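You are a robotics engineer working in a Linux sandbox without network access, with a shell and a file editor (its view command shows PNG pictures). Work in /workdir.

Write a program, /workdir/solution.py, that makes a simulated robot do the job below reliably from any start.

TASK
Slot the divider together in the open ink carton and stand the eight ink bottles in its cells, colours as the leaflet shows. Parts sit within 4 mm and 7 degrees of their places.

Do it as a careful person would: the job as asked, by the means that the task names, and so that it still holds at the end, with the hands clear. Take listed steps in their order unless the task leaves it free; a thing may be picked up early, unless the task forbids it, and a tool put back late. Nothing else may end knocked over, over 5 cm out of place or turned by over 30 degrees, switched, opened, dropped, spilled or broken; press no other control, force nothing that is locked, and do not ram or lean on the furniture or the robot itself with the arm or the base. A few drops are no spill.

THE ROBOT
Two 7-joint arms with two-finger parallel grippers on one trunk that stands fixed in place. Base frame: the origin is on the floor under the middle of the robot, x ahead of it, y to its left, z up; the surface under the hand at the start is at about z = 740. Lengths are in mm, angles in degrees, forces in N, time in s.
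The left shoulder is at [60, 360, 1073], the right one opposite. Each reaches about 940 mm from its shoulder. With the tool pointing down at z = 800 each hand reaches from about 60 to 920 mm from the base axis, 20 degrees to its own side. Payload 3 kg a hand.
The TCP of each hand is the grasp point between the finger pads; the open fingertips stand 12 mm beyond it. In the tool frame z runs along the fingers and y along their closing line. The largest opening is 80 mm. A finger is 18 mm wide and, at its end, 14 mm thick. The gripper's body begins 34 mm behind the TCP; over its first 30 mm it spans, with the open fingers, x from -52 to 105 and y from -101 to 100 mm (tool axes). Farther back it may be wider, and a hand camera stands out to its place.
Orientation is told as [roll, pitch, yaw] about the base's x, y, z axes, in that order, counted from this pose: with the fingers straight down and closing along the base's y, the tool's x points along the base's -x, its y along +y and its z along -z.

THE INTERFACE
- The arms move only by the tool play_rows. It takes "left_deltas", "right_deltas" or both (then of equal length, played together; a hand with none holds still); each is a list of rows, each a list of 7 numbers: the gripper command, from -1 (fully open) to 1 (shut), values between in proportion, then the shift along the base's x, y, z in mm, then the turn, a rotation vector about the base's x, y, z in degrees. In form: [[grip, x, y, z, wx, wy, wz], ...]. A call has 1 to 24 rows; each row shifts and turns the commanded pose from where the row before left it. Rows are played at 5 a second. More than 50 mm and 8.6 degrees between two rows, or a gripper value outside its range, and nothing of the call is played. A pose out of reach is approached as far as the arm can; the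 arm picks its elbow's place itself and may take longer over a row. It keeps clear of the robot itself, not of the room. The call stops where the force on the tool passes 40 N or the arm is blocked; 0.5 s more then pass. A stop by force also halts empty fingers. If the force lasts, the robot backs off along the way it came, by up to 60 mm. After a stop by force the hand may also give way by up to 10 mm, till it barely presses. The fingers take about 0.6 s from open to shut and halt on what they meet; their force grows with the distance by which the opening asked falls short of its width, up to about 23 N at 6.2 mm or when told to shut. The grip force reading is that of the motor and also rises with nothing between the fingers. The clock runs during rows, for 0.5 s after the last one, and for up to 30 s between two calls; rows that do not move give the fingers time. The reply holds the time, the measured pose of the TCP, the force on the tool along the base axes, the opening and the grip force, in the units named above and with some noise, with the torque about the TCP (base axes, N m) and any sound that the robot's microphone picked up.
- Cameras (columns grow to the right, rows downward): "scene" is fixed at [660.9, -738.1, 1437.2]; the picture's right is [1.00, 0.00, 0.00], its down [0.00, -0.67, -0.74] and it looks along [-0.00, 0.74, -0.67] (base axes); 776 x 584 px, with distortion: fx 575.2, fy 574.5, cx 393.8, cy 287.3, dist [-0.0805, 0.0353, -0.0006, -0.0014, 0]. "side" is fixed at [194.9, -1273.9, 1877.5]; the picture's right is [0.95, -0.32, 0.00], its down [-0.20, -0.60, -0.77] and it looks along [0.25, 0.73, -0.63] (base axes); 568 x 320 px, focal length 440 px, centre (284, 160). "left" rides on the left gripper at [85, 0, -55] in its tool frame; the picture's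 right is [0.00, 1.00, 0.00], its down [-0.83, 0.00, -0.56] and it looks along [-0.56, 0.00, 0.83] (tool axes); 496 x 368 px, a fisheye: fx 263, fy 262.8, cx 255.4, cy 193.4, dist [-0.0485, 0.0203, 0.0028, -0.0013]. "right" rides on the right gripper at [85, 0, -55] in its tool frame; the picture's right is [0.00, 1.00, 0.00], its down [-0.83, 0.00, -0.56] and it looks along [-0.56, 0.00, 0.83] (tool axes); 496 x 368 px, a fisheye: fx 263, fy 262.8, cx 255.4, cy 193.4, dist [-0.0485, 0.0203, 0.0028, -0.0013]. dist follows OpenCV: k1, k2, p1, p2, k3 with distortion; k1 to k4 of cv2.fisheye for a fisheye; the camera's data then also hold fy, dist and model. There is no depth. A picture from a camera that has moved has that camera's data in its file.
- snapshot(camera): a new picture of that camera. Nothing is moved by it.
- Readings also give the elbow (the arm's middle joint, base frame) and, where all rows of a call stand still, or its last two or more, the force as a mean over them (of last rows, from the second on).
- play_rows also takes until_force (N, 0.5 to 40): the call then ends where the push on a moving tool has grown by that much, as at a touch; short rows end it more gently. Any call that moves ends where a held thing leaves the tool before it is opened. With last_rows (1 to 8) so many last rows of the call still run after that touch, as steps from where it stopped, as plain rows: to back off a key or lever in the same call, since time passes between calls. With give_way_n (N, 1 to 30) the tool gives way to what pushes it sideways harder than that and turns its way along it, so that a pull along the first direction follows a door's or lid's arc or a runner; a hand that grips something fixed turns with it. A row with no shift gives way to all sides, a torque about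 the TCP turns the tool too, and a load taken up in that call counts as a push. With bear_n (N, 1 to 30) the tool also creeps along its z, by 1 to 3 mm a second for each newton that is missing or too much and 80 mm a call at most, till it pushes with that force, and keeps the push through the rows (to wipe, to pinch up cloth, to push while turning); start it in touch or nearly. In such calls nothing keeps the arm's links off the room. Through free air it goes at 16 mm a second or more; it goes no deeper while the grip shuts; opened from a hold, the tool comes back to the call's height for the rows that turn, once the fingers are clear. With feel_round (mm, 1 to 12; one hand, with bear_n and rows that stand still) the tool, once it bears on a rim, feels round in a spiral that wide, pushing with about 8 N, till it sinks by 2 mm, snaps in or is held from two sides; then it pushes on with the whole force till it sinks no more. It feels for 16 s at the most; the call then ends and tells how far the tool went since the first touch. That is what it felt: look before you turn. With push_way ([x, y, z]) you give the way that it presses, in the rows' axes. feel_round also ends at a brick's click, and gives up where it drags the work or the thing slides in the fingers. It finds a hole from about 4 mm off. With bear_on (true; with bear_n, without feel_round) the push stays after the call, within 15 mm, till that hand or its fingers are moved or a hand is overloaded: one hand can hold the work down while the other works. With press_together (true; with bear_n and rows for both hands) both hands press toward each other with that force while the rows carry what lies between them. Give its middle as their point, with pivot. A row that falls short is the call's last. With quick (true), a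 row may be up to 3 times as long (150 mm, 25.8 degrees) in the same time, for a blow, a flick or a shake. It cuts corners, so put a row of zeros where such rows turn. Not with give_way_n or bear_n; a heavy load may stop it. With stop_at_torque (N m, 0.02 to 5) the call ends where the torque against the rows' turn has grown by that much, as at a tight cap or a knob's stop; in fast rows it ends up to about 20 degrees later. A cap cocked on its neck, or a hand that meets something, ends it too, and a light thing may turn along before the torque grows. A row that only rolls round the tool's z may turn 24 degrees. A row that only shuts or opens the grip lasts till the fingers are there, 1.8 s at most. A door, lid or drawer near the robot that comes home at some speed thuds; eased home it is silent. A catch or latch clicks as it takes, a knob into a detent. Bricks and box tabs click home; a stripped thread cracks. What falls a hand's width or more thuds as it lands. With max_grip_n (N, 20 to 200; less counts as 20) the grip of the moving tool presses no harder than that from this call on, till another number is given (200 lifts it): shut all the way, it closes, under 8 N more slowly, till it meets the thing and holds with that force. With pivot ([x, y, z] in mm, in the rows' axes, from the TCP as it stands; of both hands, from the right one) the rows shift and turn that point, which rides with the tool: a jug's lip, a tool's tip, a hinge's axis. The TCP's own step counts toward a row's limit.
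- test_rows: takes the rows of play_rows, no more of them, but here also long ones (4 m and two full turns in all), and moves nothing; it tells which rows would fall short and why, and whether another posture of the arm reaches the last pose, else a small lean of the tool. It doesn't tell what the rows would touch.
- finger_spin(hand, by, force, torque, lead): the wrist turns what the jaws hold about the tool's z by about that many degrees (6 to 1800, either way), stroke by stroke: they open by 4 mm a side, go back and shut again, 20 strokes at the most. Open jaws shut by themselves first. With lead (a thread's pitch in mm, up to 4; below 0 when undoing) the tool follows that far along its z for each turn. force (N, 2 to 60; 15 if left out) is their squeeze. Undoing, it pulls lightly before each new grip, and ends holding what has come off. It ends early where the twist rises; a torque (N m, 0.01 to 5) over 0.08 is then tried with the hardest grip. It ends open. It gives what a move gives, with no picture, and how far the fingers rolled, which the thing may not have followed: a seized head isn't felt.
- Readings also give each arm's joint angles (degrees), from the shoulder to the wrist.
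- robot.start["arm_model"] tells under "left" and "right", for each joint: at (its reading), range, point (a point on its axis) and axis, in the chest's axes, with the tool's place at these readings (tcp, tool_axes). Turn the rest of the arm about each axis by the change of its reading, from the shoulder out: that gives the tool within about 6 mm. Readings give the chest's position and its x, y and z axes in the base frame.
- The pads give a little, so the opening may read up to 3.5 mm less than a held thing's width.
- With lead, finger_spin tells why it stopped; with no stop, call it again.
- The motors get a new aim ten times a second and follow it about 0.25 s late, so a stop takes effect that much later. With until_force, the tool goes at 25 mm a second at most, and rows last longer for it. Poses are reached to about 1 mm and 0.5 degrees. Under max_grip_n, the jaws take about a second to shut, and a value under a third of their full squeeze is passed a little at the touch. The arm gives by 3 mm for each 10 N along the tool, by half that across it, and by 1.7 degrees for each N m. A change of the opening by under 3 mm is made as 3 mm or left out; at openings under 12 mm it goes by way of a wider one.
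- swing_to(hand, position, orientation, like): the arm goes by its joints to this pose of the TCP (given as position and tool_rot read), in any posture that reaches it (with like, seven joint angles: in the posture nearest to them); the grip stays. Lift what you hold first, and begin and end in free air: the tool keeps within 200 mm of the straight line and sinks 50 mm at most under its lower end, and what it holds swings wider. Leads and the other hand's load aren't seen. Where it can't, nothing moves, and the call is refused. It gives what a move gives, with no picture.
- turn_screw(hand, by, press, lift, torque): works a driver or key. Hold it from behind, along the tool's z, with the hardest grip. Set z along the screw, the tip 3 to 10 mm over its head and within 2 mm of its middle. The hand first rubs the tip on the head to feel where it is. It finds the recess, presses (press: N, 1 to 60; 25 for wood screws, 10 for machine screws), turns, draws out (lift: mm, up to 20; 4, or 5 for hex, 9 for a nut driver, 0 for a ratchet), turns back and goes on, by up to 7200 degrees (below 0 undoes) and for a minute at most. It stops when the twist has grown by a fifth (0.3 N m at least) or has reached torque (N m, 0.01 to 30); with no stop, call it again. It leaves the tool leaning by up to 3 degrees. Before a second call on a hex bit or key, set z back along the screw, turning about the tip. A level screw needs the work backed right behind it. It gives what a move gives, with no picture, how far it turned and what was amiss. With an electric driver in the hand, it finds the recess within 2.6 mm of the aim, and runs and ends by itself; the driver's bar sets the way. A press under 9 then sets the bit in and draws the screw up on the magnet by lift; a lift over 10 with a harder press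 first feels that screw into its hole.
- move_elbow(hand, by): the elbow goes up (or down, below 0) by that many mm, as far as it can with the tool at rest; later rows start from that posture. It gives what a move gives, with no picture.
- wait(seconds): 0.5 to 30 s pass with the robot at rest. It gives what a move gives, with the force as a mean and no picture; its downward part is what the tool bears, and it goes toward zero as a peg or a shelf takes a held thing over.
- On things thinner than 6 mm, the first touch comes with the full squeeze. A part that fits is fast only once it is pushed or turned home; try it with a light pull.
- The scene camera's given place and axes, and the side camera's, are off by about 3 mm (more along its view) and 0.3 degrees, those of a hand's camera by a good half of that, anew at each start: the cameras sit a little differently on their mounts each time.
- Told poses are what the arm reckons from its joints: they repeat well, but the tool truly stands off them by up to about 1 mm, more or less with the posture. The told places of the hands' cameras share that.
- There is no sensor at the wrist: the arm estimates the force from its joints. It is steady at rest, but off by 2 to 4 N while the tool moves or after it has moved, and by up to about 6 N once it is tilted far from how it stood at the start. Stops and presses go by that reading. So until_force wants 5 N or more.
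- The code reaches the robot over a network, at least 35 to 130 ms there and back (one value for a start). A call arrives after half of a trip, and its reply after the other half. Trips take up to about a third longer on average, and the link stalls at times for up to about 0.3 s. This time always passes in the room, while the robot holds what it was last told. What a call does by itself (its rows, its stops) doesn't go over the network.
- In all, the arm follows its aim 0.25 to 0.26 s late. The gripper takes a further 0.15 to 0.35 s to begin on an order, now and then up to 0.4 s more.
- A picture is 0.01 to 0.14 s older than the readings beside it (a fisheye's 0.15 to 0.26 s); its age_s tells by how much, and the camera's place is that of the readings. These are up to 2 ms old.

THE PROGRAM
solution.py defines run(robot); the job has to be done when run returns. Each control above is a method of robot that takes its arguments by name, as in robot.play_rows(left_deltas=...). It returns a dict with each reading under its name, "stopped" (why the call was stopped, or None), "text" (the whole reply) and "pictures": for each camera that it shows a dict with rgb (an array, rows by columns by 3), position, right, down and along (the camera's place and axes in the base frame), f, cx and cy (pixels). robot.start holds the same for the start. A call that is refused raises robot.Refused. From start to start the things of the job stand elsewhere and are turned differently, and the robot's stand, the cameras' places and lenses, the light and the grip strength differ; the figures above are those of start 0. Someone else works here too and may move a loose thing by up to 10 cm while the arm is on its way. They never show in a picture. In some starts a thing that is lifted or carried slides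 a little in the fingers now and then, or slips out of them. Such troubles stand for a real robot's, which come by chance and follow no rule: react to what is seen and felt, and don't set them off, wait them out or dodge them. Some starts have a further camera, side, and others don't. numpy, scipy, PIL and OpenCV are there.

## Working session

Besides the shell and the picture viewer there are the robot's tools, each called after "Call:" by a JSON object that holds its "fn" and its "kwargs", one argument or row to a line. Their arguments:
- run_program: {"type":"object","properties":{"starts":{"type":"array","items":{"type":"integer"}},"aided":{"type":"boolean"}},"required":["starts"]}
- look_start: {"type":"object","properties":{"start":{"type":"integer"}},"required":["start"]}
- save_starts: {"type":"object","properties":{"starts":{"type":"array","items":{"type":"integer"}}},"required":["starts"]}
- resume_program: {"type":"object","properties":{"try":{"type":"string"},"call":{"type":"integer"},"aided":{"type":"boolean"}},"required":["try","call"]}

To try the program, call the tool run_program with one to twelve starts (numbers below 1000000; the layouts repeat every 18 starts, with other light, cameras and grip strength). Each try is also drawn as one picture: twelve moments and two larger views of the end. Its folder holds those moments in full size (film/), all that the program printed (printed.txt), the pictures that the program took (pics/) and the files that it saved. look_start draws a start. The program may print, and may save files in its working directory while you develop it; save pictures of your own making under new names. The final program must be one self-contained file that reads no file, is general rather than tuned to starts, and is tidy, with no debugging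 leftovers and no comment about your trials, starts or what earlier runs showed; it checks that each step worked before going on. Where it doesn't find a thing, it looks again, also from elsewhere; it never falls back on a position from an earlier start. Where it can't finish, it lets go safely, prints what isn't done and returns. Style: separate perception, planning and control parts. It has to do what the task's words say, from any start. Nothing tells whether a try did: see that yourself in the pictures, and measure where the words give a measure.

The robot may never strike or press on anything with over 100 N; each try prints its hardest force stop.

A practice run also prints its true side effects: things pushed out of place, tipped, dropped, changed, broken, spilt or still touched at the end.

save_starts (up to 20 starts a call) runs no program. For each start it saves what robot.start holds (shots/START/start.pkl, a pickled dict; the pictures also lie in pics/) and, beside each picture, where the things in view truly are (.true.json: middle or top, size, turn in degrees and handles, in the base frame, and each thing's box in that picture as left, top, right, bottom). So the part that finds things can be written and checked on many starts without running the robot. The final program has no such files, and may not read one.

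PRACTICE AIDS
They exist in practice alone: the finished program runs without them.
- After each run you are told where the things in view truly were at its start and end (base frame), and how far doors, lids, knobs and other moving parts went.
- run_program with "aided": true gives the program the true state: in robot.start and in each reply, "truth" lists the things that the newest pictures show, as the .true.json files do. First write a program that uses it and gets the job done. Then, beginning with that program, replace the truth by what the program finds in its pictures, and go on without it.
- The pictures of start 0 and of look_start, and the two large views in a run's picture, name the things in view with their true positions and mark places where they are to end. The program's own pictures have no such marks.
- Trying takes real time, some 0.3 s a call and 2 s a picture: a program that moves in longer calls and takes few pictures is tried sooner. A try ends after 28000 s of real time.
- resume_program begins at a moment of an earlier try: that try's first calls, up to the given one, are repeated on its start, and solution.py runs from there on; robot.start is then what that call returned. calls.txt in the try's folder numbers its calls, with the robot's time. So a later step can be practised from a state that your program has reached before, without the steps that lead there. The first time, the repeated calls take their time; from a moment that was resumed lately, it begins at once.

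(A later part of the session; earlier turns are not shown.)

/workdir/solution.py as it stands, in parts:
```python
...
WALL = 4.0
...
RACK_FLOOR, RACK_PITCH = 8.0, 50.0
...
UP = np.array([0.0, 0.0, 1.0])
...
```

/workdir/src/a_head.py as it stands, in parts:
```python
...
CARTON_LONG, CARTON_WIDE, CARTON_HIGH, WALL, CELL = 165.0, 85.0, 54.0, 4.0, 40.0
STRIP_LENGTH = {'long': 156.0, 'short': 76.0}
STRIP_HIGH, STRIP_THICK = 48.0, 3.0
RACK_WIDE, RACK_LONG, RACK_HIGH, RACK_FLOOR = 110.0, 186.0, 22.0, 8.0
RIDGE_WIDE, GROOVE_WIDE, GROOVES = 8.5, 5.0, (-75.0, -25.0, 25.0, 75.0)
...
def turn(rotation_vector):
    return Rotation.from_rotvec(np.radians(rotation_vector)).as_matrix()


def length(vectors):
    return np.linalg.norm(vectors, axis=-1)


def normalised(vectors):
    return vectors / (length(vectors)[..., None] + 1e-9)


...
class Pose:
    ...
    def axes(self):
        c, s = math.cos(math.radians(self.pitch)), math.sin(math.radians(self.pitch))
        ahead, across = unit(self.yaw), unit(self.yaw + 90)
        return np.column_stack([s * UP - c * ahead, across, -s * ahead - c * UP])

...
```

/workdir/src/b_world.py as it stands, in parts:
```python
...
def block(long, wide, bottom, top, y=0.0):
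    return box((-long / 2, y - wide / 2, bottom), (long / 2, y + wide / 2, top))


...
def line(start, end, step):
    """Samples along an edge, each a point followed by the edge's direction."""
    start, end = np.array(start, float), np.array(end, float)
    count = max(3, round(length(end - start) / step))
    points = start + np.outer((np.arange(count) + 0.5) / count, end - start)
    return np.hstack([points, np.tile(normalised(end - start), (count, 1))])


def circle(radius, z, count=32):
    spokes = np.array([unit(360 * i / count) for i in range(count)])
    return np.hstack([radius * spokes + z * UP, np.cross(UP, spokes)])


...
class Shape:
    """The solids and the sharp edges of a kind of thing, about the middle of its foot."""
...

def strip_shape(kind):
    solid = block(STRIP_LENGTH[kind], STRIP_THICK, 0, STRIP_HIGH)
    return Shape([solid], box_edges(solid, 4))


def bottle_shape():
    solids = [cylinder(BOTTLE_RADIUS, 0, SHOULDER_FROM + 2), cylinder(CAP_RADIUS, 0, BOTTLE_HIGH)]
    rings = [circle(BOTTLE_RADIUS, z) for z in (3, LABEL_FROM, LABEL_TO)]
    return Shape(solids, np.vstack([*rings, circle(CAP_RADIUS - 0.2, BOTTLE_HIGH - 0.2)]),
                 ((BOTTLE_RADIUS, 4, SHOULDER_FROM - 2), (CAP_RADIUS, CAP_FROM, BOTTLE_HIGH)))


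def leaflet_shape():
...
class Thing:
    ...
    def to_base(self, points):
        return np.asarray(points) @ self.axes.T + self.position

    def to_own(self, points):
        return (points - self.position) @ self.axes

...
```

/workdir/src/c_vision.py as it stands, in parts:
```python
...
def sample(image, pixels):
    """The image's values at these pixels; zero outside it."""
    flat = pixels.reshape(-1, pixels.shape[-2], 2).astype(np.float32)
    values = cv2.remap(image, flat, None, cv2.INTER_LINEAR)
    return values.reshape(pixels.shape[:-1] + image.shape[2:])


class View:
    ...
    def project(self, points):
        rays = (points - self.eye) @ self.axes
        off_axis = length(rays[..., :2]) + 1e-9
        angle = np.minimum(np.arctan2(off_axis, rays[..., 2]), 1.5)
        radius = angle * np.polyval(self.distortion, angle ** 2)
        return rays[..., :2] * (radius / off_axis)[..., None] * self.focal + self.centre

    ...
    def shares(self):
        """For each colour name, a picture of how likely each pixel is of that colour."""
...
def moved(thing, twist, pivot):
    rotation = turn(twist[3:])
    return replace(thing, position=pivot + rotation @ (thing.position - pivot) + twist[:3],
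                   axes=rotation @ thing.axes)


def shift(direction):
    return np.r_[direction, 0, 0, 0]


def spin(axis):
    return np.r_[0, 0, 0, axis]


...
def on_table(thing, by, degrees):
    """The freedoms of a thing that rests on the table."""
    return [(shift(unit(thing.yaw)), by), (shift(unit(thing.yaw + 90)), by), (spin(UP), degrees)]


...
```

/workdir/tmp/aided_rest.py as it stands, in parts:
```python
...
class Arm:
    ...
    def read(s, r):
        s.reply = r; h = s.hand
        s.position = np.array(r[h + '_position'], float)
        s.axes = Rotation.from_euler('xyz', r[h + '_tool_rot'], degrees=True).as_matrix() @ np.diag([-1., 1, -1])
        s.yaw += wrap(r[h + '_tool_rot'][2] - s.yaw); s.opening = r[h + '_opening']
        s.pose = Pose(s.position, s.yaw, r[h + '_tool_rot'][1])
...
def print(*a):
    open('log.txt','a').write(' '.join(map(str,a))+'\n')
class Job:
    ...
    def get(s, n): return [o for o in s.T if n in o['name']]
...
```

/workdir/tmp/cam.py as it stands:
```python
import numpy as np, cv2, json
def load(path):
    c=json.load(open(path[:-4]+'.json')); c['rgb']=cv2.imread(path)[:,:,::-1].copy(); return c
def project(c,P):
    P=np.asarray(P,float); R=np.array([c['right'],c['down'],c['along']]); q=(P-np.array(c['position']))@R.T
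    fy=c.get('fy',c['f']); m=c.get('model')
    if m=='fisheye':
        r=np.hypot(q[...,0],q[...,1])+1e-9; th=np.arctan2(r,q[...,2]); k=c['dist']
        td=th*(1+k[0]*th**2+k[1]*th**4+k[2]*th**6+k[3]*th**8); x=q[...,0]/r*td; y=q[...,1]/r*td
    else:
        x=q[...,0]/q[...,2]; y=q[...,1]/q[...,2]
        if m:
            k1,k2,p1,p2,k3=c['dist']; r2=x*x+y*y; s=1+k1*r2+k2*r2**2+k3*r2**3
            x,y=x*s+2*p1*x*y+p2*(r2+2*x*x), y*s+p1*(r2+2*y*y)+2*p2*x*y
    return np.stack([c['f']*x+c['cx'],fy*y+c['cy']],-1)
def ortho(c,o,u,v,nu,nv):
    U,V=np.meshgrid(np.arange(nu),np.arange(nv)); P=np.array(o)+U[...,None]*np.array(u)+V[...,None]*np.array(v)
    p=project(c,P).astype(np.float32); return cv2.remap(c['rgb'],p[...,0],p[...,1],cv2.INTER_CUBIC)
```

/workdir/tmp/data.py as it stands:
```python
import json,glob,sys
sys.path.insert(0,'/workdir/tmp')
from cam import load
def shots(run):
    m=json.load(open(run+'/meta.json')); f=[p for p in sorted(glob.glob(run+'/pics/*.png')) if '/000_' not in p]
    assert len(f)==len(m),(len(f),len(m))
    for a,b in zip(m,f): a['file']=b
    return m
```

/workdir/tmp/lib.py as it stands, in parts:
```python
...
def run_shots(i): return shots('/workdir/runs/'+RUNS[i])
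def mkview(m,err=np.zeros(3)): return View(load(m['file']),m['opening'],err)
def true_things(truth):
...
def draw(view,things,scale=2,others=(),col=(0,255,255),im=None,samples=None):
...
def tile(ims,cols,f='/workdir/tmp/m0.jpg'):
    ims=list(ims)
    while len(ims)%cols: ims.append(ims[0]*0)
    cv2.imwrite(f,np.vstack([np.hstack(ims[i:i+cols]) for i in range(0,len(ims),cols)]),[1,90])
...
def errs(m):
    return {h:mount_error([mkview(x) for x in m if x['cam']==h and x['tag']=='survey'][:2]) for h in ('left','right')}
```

View /workdir/tmp/m0.jpg

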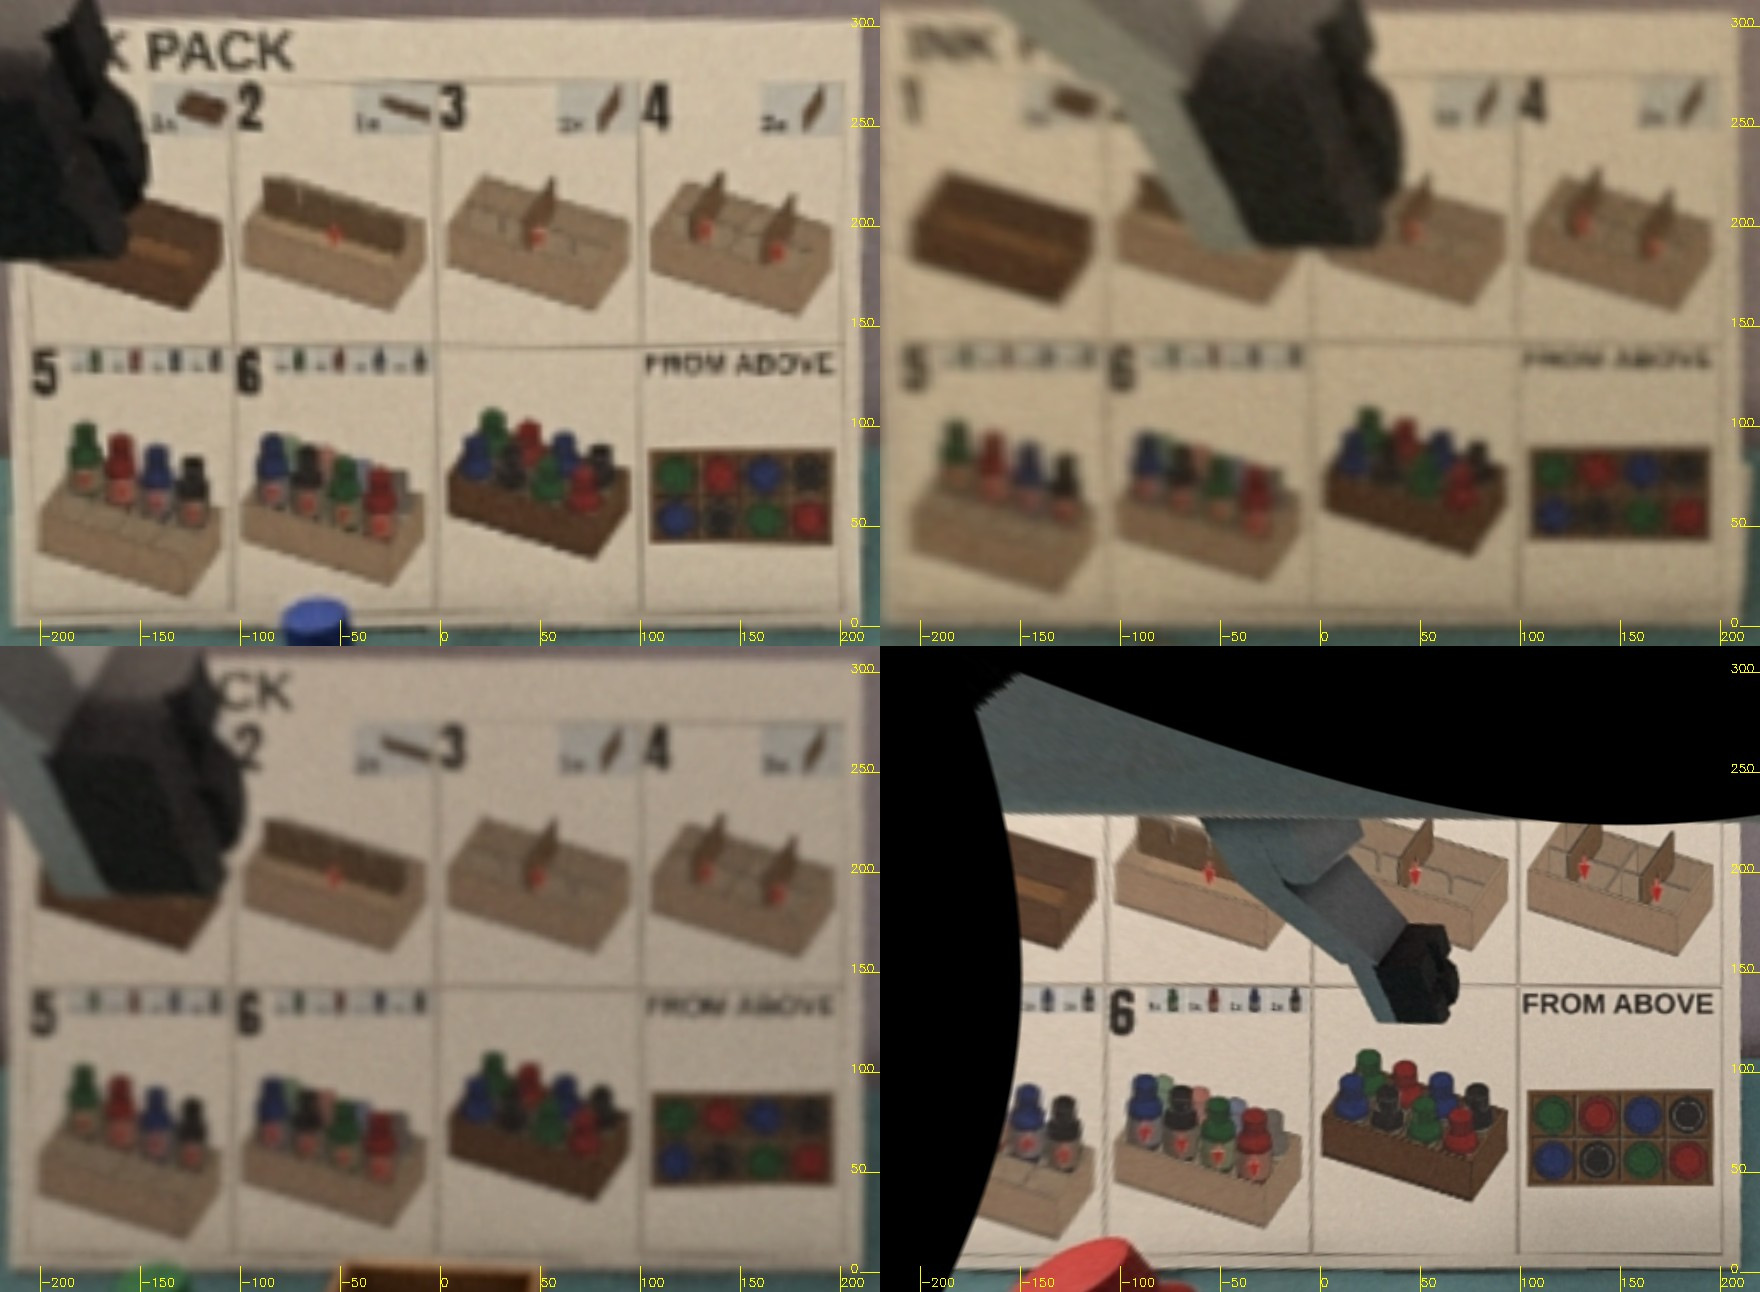

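```bash
cd /workdir; cat > tmp/v3.py <<'E'
import sys; sys.path.insert(0,'tmp')
from lib import *
import pickle
W=pickle.load(open('tmp/W.pkl','rb')); best=[]
for s in range(18):
    m=run_shots(s)
    for i,x in enumerate(m):
        if x['cam']=='scene' or not x['tag'].startswith(('after long','carry short','above short','hover short','survey')): continue
        T=[t for t in true_things(x['truth']) if t.kind=='long']
        if not T: continue
        c=json.load(open(x['file'][:-4]+'.json')); e=T[0].to_own(np.array(c['position']))-(0,0,40); best.append((abs(e[1])/length(e)**2,s,i))
best.sort(reverse=True); ims=[]
for _,s,i in best[:30:10]:
    m=run_shots(s); x=m[i]; v=mkview(x,errs(m)[x['cam']]); t=[t for t in true_things(x['truth']) if t.kind=='long'][0]; t.position+=W[s,x['cam']]+UP
    sg=np.sign(t.to_own(v.eye)[1])
    U,Z=np.meshgrid(np.arange(-85,85,.1),np.arange(54,20,-.1)); im=(sample(v.rgb,v.project(t.to_base(np.dstack([U,0*U+1.5*sg,Z]))))[:,:,::-1]*2.5).clip(0,255).astype(np.uint8).copy()
    for u in range(-80,81,2): cv2.line(im,((u+85)*10,0),((u+85)*10,25 if u%10==0 else 10),(0,255,255))
    for w in range(22,54,2): cv2.line(im,(0,(54-w)*10),(25 if w%8==0 else 10,(54-w)*10),(0,255,255))
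    ims.append(im)
tile(ims,1)
E
python3 tmp/v3.py
```

```text
(no output)
```

View /workdir/tmp/m0.jpg

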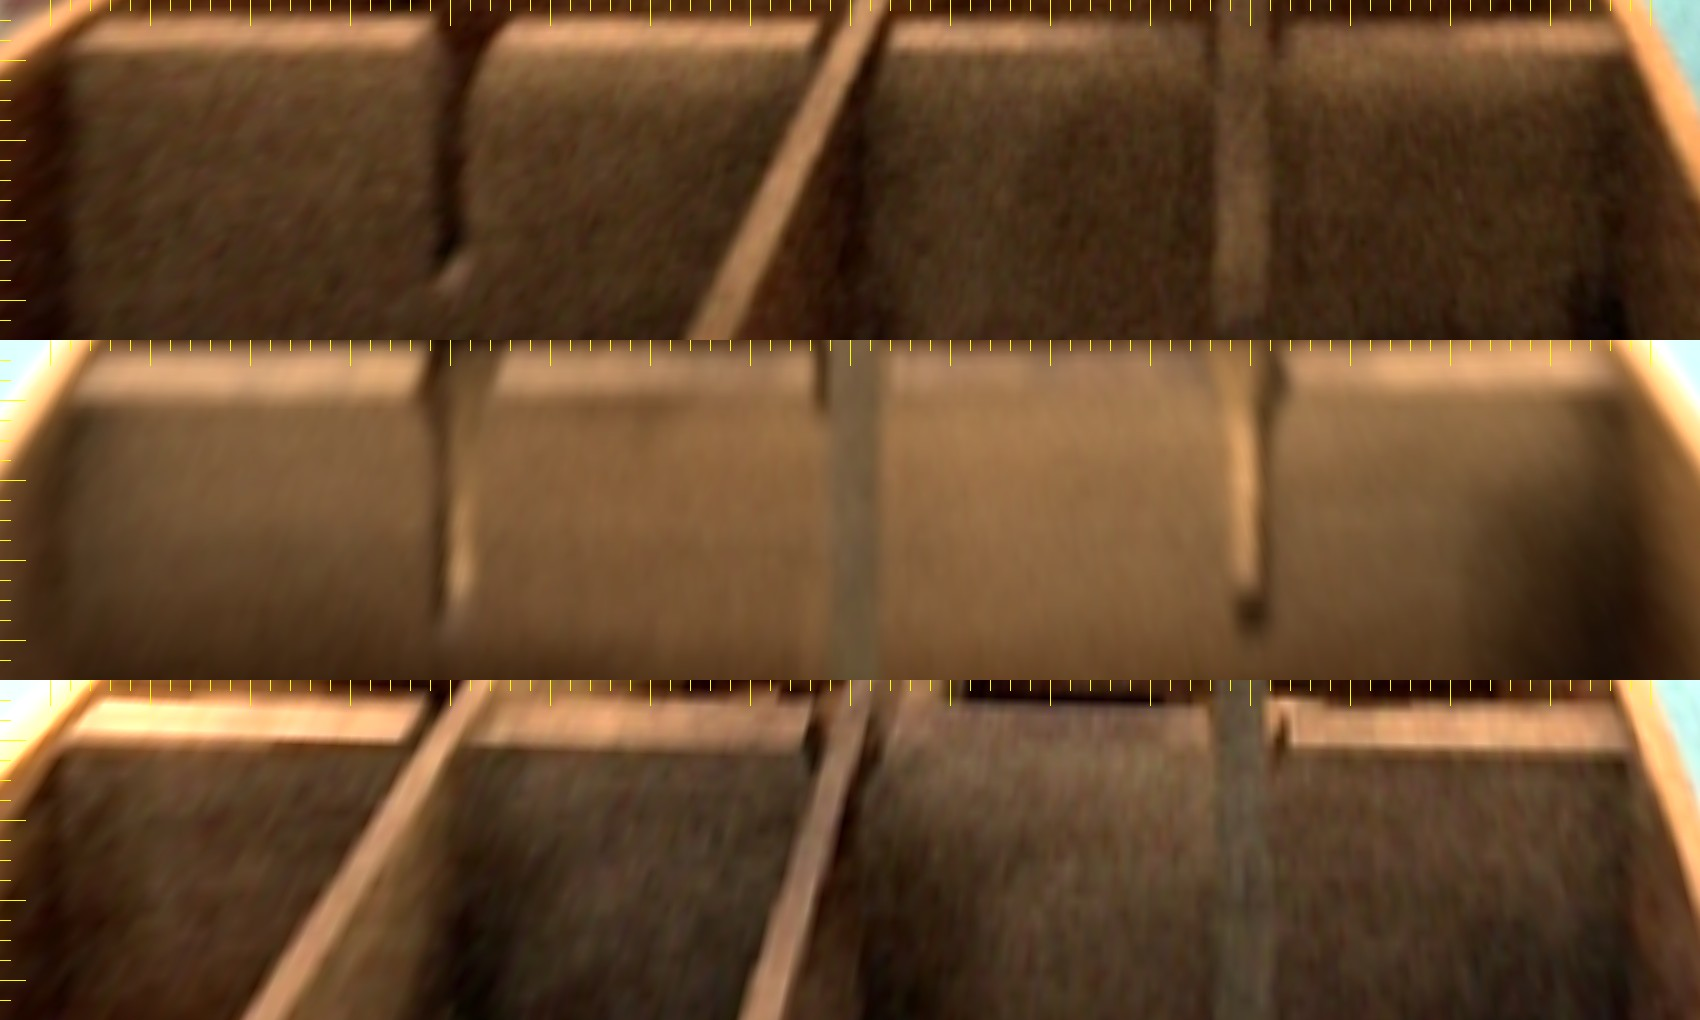

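```bash
cd /workdir; python3 - <<'E'
s=open('src/a_head.py').read()
s=s.replace("STRIP_HIGH, STRIP_THICK = 48.0, 3.0\n","STRIP_HIGH, STRIP_THICK, SLOT_MOUTH, CHAMFER = 48.0, 3.0, 7.6, (3.0, 6.0)\n")
open('src/a_head.py','w').write(s)
s=open('src/b_world.py').read()
a=s.index('def strip_shape'); b=s.index('def bottle_shape')
s=s[:a]+'''def strip_shape(kind):
    end, half = STRIP_LENGTH[kind] / 2, STRIP_THICK / 2
    mouths = [slot + side * SLOT_MOUTH / 2 for slot in (-CELL, 0, CELL) for side in (-1, 1)]
    top = [(x, STRIP_HIGH) for x in (-end, *(mouths if kind == 'long' else ()), end)]
    rest = [top[-1], (end, CHAMFER[1]), (end - CHAMFER[0], 0), (CHAMFER[0] - end, 0), (-end, CHAMFER[1]), top[0]]
    sides = [*zip(top[::2], top[1::2]), *zip(rest, rest[1:])]
    edges = [line((a[0], y, a[1]), (b[0], y, b[1]), 4) for a, b in sides for y in (-half, half)]
    edges += [line((x, -0.8, z), (x, 0.8, z), 0.4) for x, z in top + rest[1:-1]]
    return Shape([block(2 * end, STRIP_THICK, 0, STRIP_HIGH)], np.vstack(edges))


'''+s[b:]
open('src/b_world.py','w').write(s)
E
cat > tmp/ev3.py <<'E'
import sys; sys.path.insert(0,'tmp')
from lib import *
import pickle
W=pickle.load(open('tmp/W.pkl','rb')); rng=np.random.default_rng(1); R={}; ims=[]
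for s in range(18):
    m=run_shots(s); E=errs(m)
    for i,x in enumerate(m):
        tag=x['tag'].split()[0]
        if tag not in('carry','above') or 'lost' in x['tag']: continue
        k='bottle' if 'bottle' in x['tag'] else 'long' if 'long' in x['tag'] else 'short'
        v=mkview(x,E[x['cam']]); c=[t for t in true_things(x['truth']) if t.kind==k]
        if not c: continue
        t=min(c,key=lambda t:length(t.position+60*UP-v.tool_position)); t.position+=W[s,x['cam']]+UP
        if length(t.position+60*UP-v.tool_position)>50: continue
        ax=v.tool_axes; h=normalised(np.cross(ax[:,1],UP)); h*=np.sign(h@ax[:,0])
        g=moved(t,np.r_[rng.uniform(-4,4)*h+rng.uniform(-1,4)*UP,0,0,0],t.position)
        fr=[(shift(h),7),(shift(UP),7),(shift(ax[:,1]),1)]+([(spin(ax[:,1]),5)] if k=='bottle' else [])
        f,sup=fit(g,[v],fr,pivot=v.tool_position); d=f.position-t.position
        R.setdefault((k,tag),[]).append((d@h,d@ax[:,1],d[2],math.degrees(math.asin(f.axes[:,2]@h)),sup,s,i))
        if k!='bottle' and tag=='above' and s%2==0 and i<25: ims.append(draw(v,[t],3)[:,255*3-45:255*3+45])
tile(ims,len(ims))
for k,a in sorted(R.items()):
    a=np.array(a); e=np.abs(a[:,0]); print(k,len(a),'med',np.median(a[:,:4],0),'sd',(np.percentile(a[:,:4],84,0)-np.percentile(a[:,:4],16,0))/2,'sup',np.percentile(a[:,4],(0,5,50)),'err',np.percentile(e,(90,99,100)),'worst',a[np.argsort(-e)[:3],5:].astype(int).tolist())
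E
python3 tmp/ev3.py
```

```text
('bottle', 'above') 141 med [ 0.12  0.    0.53 -0.2 ] sd [0.64 0.43 0.66 0.67] sup [0.54 0.66 0.74] err [1.18 2.24 3.53] worst [[14, 52], [1, 38], [9, 86]]
('bottle', 'carry') 141 med [ 0.01  0.06  0.4  -0.13] sd [0.53 0.46 0.73 0.76] sup [0.58 0.63 0.73] err [1.04 2.98 3.17] worst [[14, 51], [12, 54], [5, 52]]
('long', 'above') 18 med [ 0.2  -0.06  1.03  0.  ] sd [1.25 0.38 0.8  0.  ] sup [0.42 0.45 0.57] err [5.65 7.19 7.36] worst [[2, 10], [16, 13], [1, 10]]
('long', 'carry') 18 med [ 0.08 -0.04  0.46  0.  ] sd [3.19 0.32 0.88 0.  ] sup [0.33 0.39 0.51] err [6.21 6.92 7.03] worst [[2, 9], [8, 10], [16, 12]]
('short', 'above') 54 med [0.21 0.08 0.91 0.  ] sd [0.83 0.43 0.87 0.  ] sup [0.43 0.53 0.67] err [5.34 8.72 9.18] worst [[16, 27], [16, 34], [13, 24]]
('short', 'carry') 54 med [-0.25  0.12  0.68  0.  ] sd [1.17 0.43 0.75 0.  ] sup [0.48 0.55 0.68] err [3.06 5.84 6.06] worst [[16, 19], [16, 26], [3, 16]]
```

View /workdir/tmp/m0.jpg

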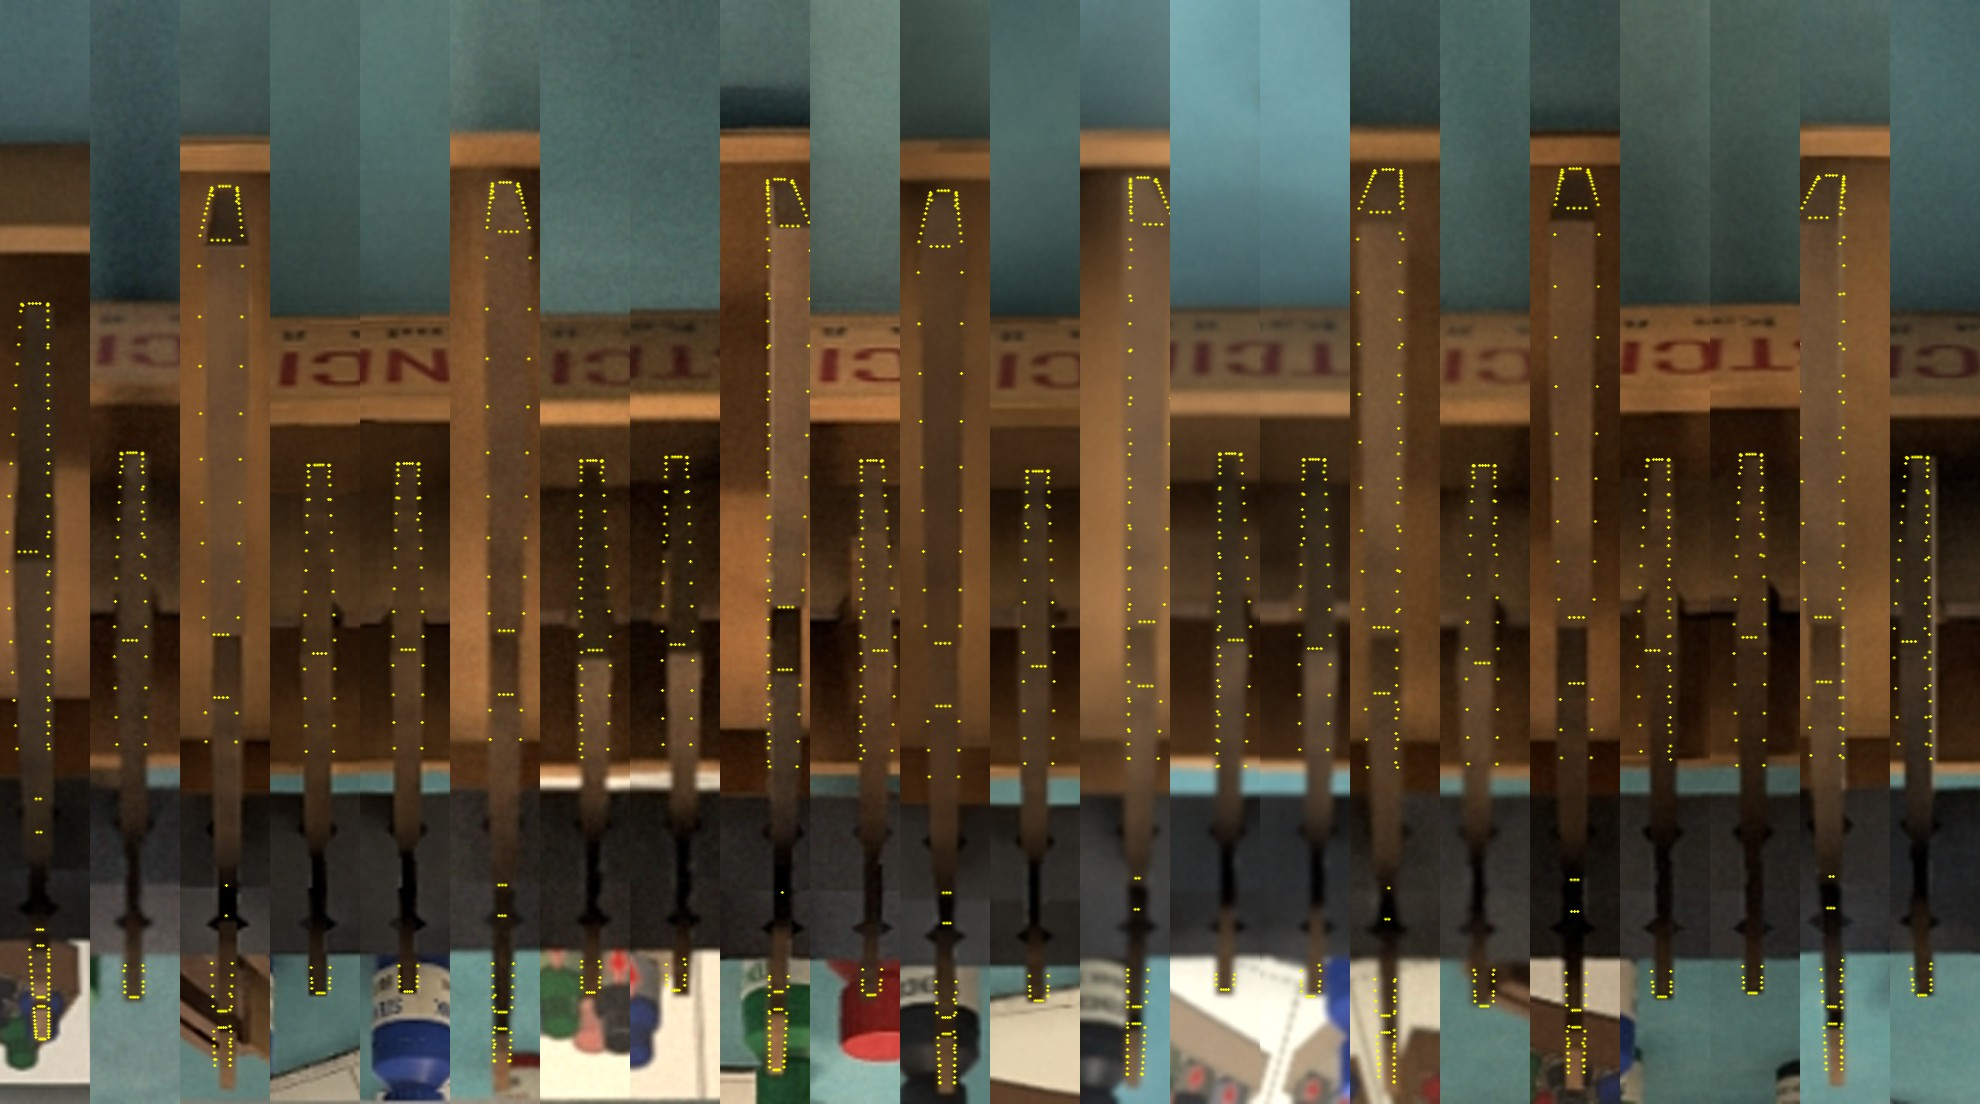

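```bash
cd /workdir; grep -h -B1 -E "SLID|LOST|STOP" runs/00[789]_*/log.txt | grep -v "^--" | cut -c1-230
```

```text
short0: left cost 2 pick [449. 225. 798.] y-93 p0 c36 place [719.  61. 806.] y-4 c46
   SLID (array([-0.3, -0.8, 26.2]), 1, 1.9) (array([ 0.1,  0.8, 26.3]), 0, 1.9)
long: left cost 5 pick [663. 262. 794.] y-65 p0 c32 place [444.  21. 790.] y1 c13
   SLID (array([-0.7, -0.2, 22.9]), 0, 2.7) (array([-0.6, -0.2, 26.7]), 0, 2.4)
blue: right cost 1 pick [ 744. -454.  819.] y-15 p0 c198 place [385.  -0. 823.] y76 c16
   SLID (array([-0.8,  1.2, 36.3]), 0, 24.0) (array([-0.8, -0.9, 35.7]), 1, 24.0)
long: left cost 4 pick [681. 300. 794.] y71 p0 c32 place [504. 128. 790.] y-61 c30
   SLID (array([ 0.2, -0.2, 23. ]), 0, 2.7) (array([ 0.9, -0.4, 27.8]), 0, 2.5)
blue: right cost 1 pick [ 386. -146.  819.] y30 p0 c58 place [457. 171. 823.] y29 c17
   STOP stopped in row 4 (right hand): the held thing left the tool; the commanded pose is now the measured one [ 385.8 -146.3  884.5] 214.1
   LOST {'name': 'blue stencil ink bottle', 'centre': [386.0, -146.0, 783.0], 'size': [34.0, 34.0, 86.0], 'yaw': -106.0, 'tilt': 0, 'foot_top_z': [740.0, 826.0], 'held': True}
   TEXT ['heard: thud']
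   STOP stopped in row 5 (right hand): the held thing left the tool; the commanded pose is now the measured one [503.7   7.1 921.6] 171.7
   LOST {'name': 'blue stencil ink bottle', 'centre': [510.0, -82.0, 757.0], 'size': [34.0, 34.0, 86.0], 'yaw': 10.0, 'tilt': 90, 'foot_top_z': [737.0, 777.0], 'held': True}
green: right cost 10 pick [ 824. -229.  819.] y0 p-10 c12 place [553. 128. 823.] y115 c15
   STOP stopped in row 4 (right hand): the held thing left the tool; the commanded pose is now the measured one [ 824.1 -229.2  884.7] 263.6
   LOST {'name': 'green stencil ink bottle', 'centre': [767.0, -253.0, 757.0], 'size': [34.0, 34.0, 86.0], 'yaw': -66.0, 'tilt': 90, 'foot_top_z': [737.0, 777.0], 'held': True}
long: left cost 14 pick [853. 410. 794.] y-73 p0 c32 place [772. 162. 790.] y-27 c30
   SLID (array([-0.2, -0.5, 21.6]), 0, 2.7) (array([ 0.3,  1.1, 21.7]), 0, 2.7)
short0: left cost 3 pick [709. 366. 798.] y-73 p0 c36 place [772. 161. 806.] y63 c46
   SLID (array([-0.2, -0.3, 26.1]), 1, 2.3) (array([-1.9,  1.1, 25.9]), 0, 2.3)
short40: left cost 3 pick [757. 381. 798.] y-73 p0 c36 place [736. 179. 806.] y63 c46
   SLID (array([-0.8,  0.4, 25.9]), 1, 2.3) (array([-2.5,  0.8, 25.8]), 1, 2.3)
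short-40: left cost 5 pick [805. 395. 798.] y-73 p0 c36 place [808. 143. 806.] y63 c46
   SLID (array([-0. , -0.5, 26. ]), 0, 2.3) (array([-1.6,  0.2, 26.2]), 0, 2.3)
black: right cost 27 pick [ 820. -333.  819.] y0 p-20 c73 place [709. 170. 823.] y3 c10
   STOP stopped in row 7 (right hand): the held thing left the tool; the commanded pose is now the measured one [ 820.4 -332.9  922.8] 209.4
   LOST {'name': 'black stencil ink bottle', 'centre': [822.0, -333.0, 783.0], 'size': [34.0, 34.0, 86.0], 'yaw': -58.0, 'tilt': 0, 'foot_top_z': [740.0, 826.0], 'held': True}
green: left cost 17 pick [549. -90. 819.] y-45 p0 c129 place [763. 188. 823.] y18 c6
   STOP stopped in row 4 (left hand): the held thing left the tool; the commanded pose is now the measured one [548.5 -89.7 876.5] 296.9
   LOST {'name': 'green stencil ink bottle', 'centre': [551.0, -87.0, 783.0], 'size': [34.0, 34.0, 86.0], 'yaw': -85.0, 'tilt': 0, 'foot_top_z': [740.0, 826.0], 'held': True}
short-40: left cost 2 pick [598. 137. 798.] y-111 p0 c36 place [ 629. -161.  806.] y-77 c28
   STOP stopped in row 7 (left hand): the held thing left the tool; the commanded pose is now the measured one [598.5 137.3 900.2] 98.8
   LOST {'name': 'short divider strip', 'centre': [598.0, 138.0, 772.0], 'size': [76.0, 3.0, 48.0], 'yaw': -111.0, 'tilt': 1, 'foot_top_z': [748.0, 796.0], 'held': True}
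   TEXT ['heard: thud']
   STOP stopped in row 4 (right hand): the held thing left the tool; the commanded pose is now the measured one [ 594.6 -377.   922.4] 200.7
   LOST {'name': 'black stencil ink bottle', 'centre': [613.0, -430.0, 783.0], 'size': [34.0, 34.0, 86.0], 'yaw': -113.0, 'tilt': 0, 'foot_top_z': [740.0, 826.0], 'held': True}
   MOVED ink pack leaflet [895.0, -31.0, 873.0] -91.0 -> [875.0, 65.0, 873.0] -97.0 tilt 0
   SLID (array([16.5, -0.1, 31.3]), 1, 24.1) (array([19.6,  0.2, 28.8]), 6, 24.1)
   SLID2 (array([19.6,  0.2, 28.8]), 6, 24.1) (array([20.1, -0.3, 29.1]), 6, 24.1)
long: left cost 4 pick [777. 212. 794.] y55 p0 c32 place [647. -49. 790.] y-85 c30
   SLID2 (array([-0. ,  0. , 21.9]), 0, 2.5) (array([ 0.3,  0.4, 23.9]), 0, 2.3)
blue: right cost 2 pick [ 779. -326.  819.] y-30 p0 c14 place [670. -67. 823.] y95 c17
   SLID (array([-0.9, -0.5, 35.4]), 0, 23.0) (array([ 1.4, -0.6, 35.5]), 0, 23.0)
long: left cost 5 pick [687. 191. 794.] y-108 p0 c32 place [613.  -4. 790.] y-98 c30
   SLID2 (array([ 0.5,  0.3, 21.4]), 0, 2.5) (array([ 0.1,  0.2, 25.7]), 0, 2.5)
blue: right cost 1 pick [ 664. -203.  819.] y15 p0 c45 place [630. -27. 823.] y67 c16
   STOP stopped in row 5 (right hand): the held thing left the tool; the commanded pose is now the measured one [ 663.5 -202.8  889.4] 163.2
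   LOST {'name': 'blue stencil ink bottle', 'centre': [663.0, -204.0, 783.0], 'size': [34.0, 34.0, 86.0], 'yaw': 163.0, 'tilt': 0, 'foot_top_z': [740.0, 826.0], 'held': True}
red: right cost 14 pick [ 759. -294.  819.] y0 p0 c84 place [585. -61. 823.] y37 c5
   STOP stopped in row 4 (right hand): the held thing left the tool; the commanded pose is now the measured one [ 759.2 -293.6  880. ] 288.6
   LOST {'name': 'red stencil ink bottle', 'centre': [817.0, -292.0, 757.0], 'size': [34.0, 34.0, 86.0], 'yaw': 92.0, 'tilt': 90, 'foot_top_z': [734.0, 781.0], 'held': True}
```

```bash
cd /workdir
cat > tmp/ev4.py <<'E'
import sys; sys.path.insert(0,'tmp')
from lib import *
import pickle
W=pickle.load(open('tmp/W.pkl','rb')); R={}
def add(k,v): R.setdefault(k,[]).append(v)
for s in map(int,sys.argv[1:]):
    m=run_shots(s); E=errs(m); xs=[x for x in m if x['tag']=='survey' and x['cam']!='scene']; V=[mkview(x,E[x['cam']]) for x in xs]
    T=[t for x in xs for t in true_things(x['truth'])]; rack=[t for t in T if t.kind=='rack'][0]; rack,_=fit(rack,V,on_table(rack,5,3))
    for g in GROOVES:
        p=rack.to_base((0,g,RACK_FLOOR)); true=[t.kind for t in T if t.kind in STRIP_LENGTH and length(t.position-p)<8][0]
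        for k in STRIP_LENGTH:
            t=Thing(k,p,rack.axes); f,sup=fit(t,V,[(shift(rack.axes[:,0]),6),(shift(rack.axes[:,1]),1)],[rack]); add(('groove',true,k),(sup,(f.position-p)@rack.axes[:,0]))
    for i,x in enumerate(m):
        if x['cam']=='scene' or not x['tag'].startswith(('after','hover short')): continue
        v=mkview(x,E[x['cam']]); T=true_things(x['truth'])
        if x['tag'].startswith('hover'):
            r=[t for t in T if t.kind=='rack'][0]; r,_=fit(r,[v],on_table(r,5,3),[t for t in T if t is not r])
            for g in GROOVES:
                p=r.to_base((0,g,RACK_FLOOR)); true=[t.kind for t in T if t.kind in STRIP_LENGTH and length(t.position-p)<8]; t=Thing('short',p,r.axes)
                if length((p-v.tool_position)[:2])<60:
                    f,sup=fit(t,[v],[(shift(r.axes[:,0]),6),(shift(r.axes[:,1]),1)],[r]); add(('hover',bool(true),length((p-v.tool_position)[:2])<30),(sup,(f.position-p)@r.axes[:,0]))
            continue
        c=[t for t in T if t.kind=='carton'][0]; c,_=fit(c,[v],on_table(c,5,3)+[(shift(UP),0)],[t for t in T if t is not c])
        if 'strip' in x['tag']:
            for k,xx in (('long',0),('short',0),('short',-40),('short',40)):
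                p=c.to_base((xx,0,WALL)); true=any(t.kind==k and length(t.position-p)<6 for t in T); t=Thing(k,p,c.axes@turn((k=='short')*90*UP))
                f,sup=fit(t,[v],[(shift(t.axes[:,1]),3),(spin(UP),2),(shift(UP),0)],[u for u in T if length(u.position-p)>6 or u.kind!=k]); add(('seat',k,true),(sup,(f.position-p)@t.axes[:,1],f.position[2]-p[2]))
        else:
            for xx in (-60,-20,20,60):
                for yy in (-20,20):
                    p=c.to_base((xx,yy,WALL)); true=[t.colour for t in T if t.kind=='bottle' and length(t.position-p)<8]; t=Thing('bottle',p,c.axes)
                    P=t.to_base(circle(6,85,8)[:,:3]); px=v.project(P)
                    if sample(v.free,px).min()<1 or length((p-v.tool_position)[:2])>45: continue
                    f,sup=fit(t,[v],on_table(t,3,0)[:2],[u for u in T if length(u.position-p)>8]); sh={k:sample(v.shares[k],px).mean() for k in (*INKS,'paper')}; sh['black']+=sh.pop('paper')
                    add(('cell',true[0] if true else 'none'),(sup,sh[true[0]] if true else max(sh.values())))
pickle.dump(R,open(f'tmp/R{sys.argv[1]}.pkl','wb'))
E
python3 tmp/ev4.py 0 1 2 3 4 5 6 7 8 & python3 tmp/ev4.py 9 10 11 12 13 14 15 16 17; wait
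cat > tmp/ev4b.py <<'E'
import pickle,numpy as np
np.set_printoptions(suppress=True,precision=2,linewidth=200)
A,B=[pickle.load(open(f'tmp/R{i}.pkl','rb')) for i in (0,9)]
for k in sorted(set(A)|set(B),key=str):
    a=np.array(A.get(k,[])+B.get(k,[])); print(k,len(a),*[np.percentile(c,(0,5,50,95,100)) for c in a.T])
E
python3 tmp/ev4b.py
```

```text
('cell', 'black') 70 [0.4  0.46 0.64 0.76 0.8 ] [0.93 0.97 0.98 1.   1.  ]
('cell', 'blue') 87 [0.43 0.51 0.67 0.77 0.8 ] [1. 1. 1. 1. 1.]
('cell', 'green') 87 [0.45 0.54 0.66 0.8  0.84] [0.7 1.  1.  1.  1. ]
('cell', 'none') 178 [0.09 0.16 0.26 0.41 0.47] [0.   0.   0.02 0.37 0.99]
('cell', 'red') 70 [0.41 0.48 0.69 0.79 0.82] [0.95 0.99 1.   1.   1.  ]
('groove', 'long', 'long') 18 [0.39 0.41 0.53 0.61 0.61] [-0.2  -0.2   0.32  0.79  0.83]
('groove', 'long', 'short') 18 [0.37 0.39 0.48 0.52 0.6 ] [-4.66 -3.49  0.78  5.18  7.14]
('groove', 'short', 'long') 54 [0.13 0.18 0.23 0.29 0.33] [-11.8  -10.55  -1.02   7.13   9.15]
('groove', 'short', 'short') 54 [0.35 0.38 0.5  0.59 0.65] [-5.94 -1.15  0.33  1.21  4.67]
('hover', False, np.False_) 56 [0.07 0.13 0.23 0.28 0.29] [-3.98 -2.63  0.44  3.8   5.41]
('hover', True, np.False_) 36 [0.34 0.4  0.6  0.73 0.78] [-0.39 -0.19  0.08  0.32  0.38]
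('hover', True, np.True_) 55 [0.48 0.53 0.66 0.77 0.79] [-0.84 -0.22  0.19  0.61  0.72]
('seat', 'long', True) 72 [0.51 0.59 0.68 0.81 0.83] [-2.52 -0.82  0.18  1.16  1.81] [-0.62 -0.16  0.7   1.61  2.3 ]
('seat', 'short', False) 108 [0.02 0.05 0.16 0.22 0.29] [-11.32  -5.29   0.77   5.45   8.42] [-0.69 -0.02  1.96  3.85  4.37]
('seat', 'short', True) 108 [0.59 0.68 0.82 0.91 0.95] [-1.2  -0.78 -0.17  0.57  1.16] [-0.72 -0.36  0.04  1.13  2.74]
```

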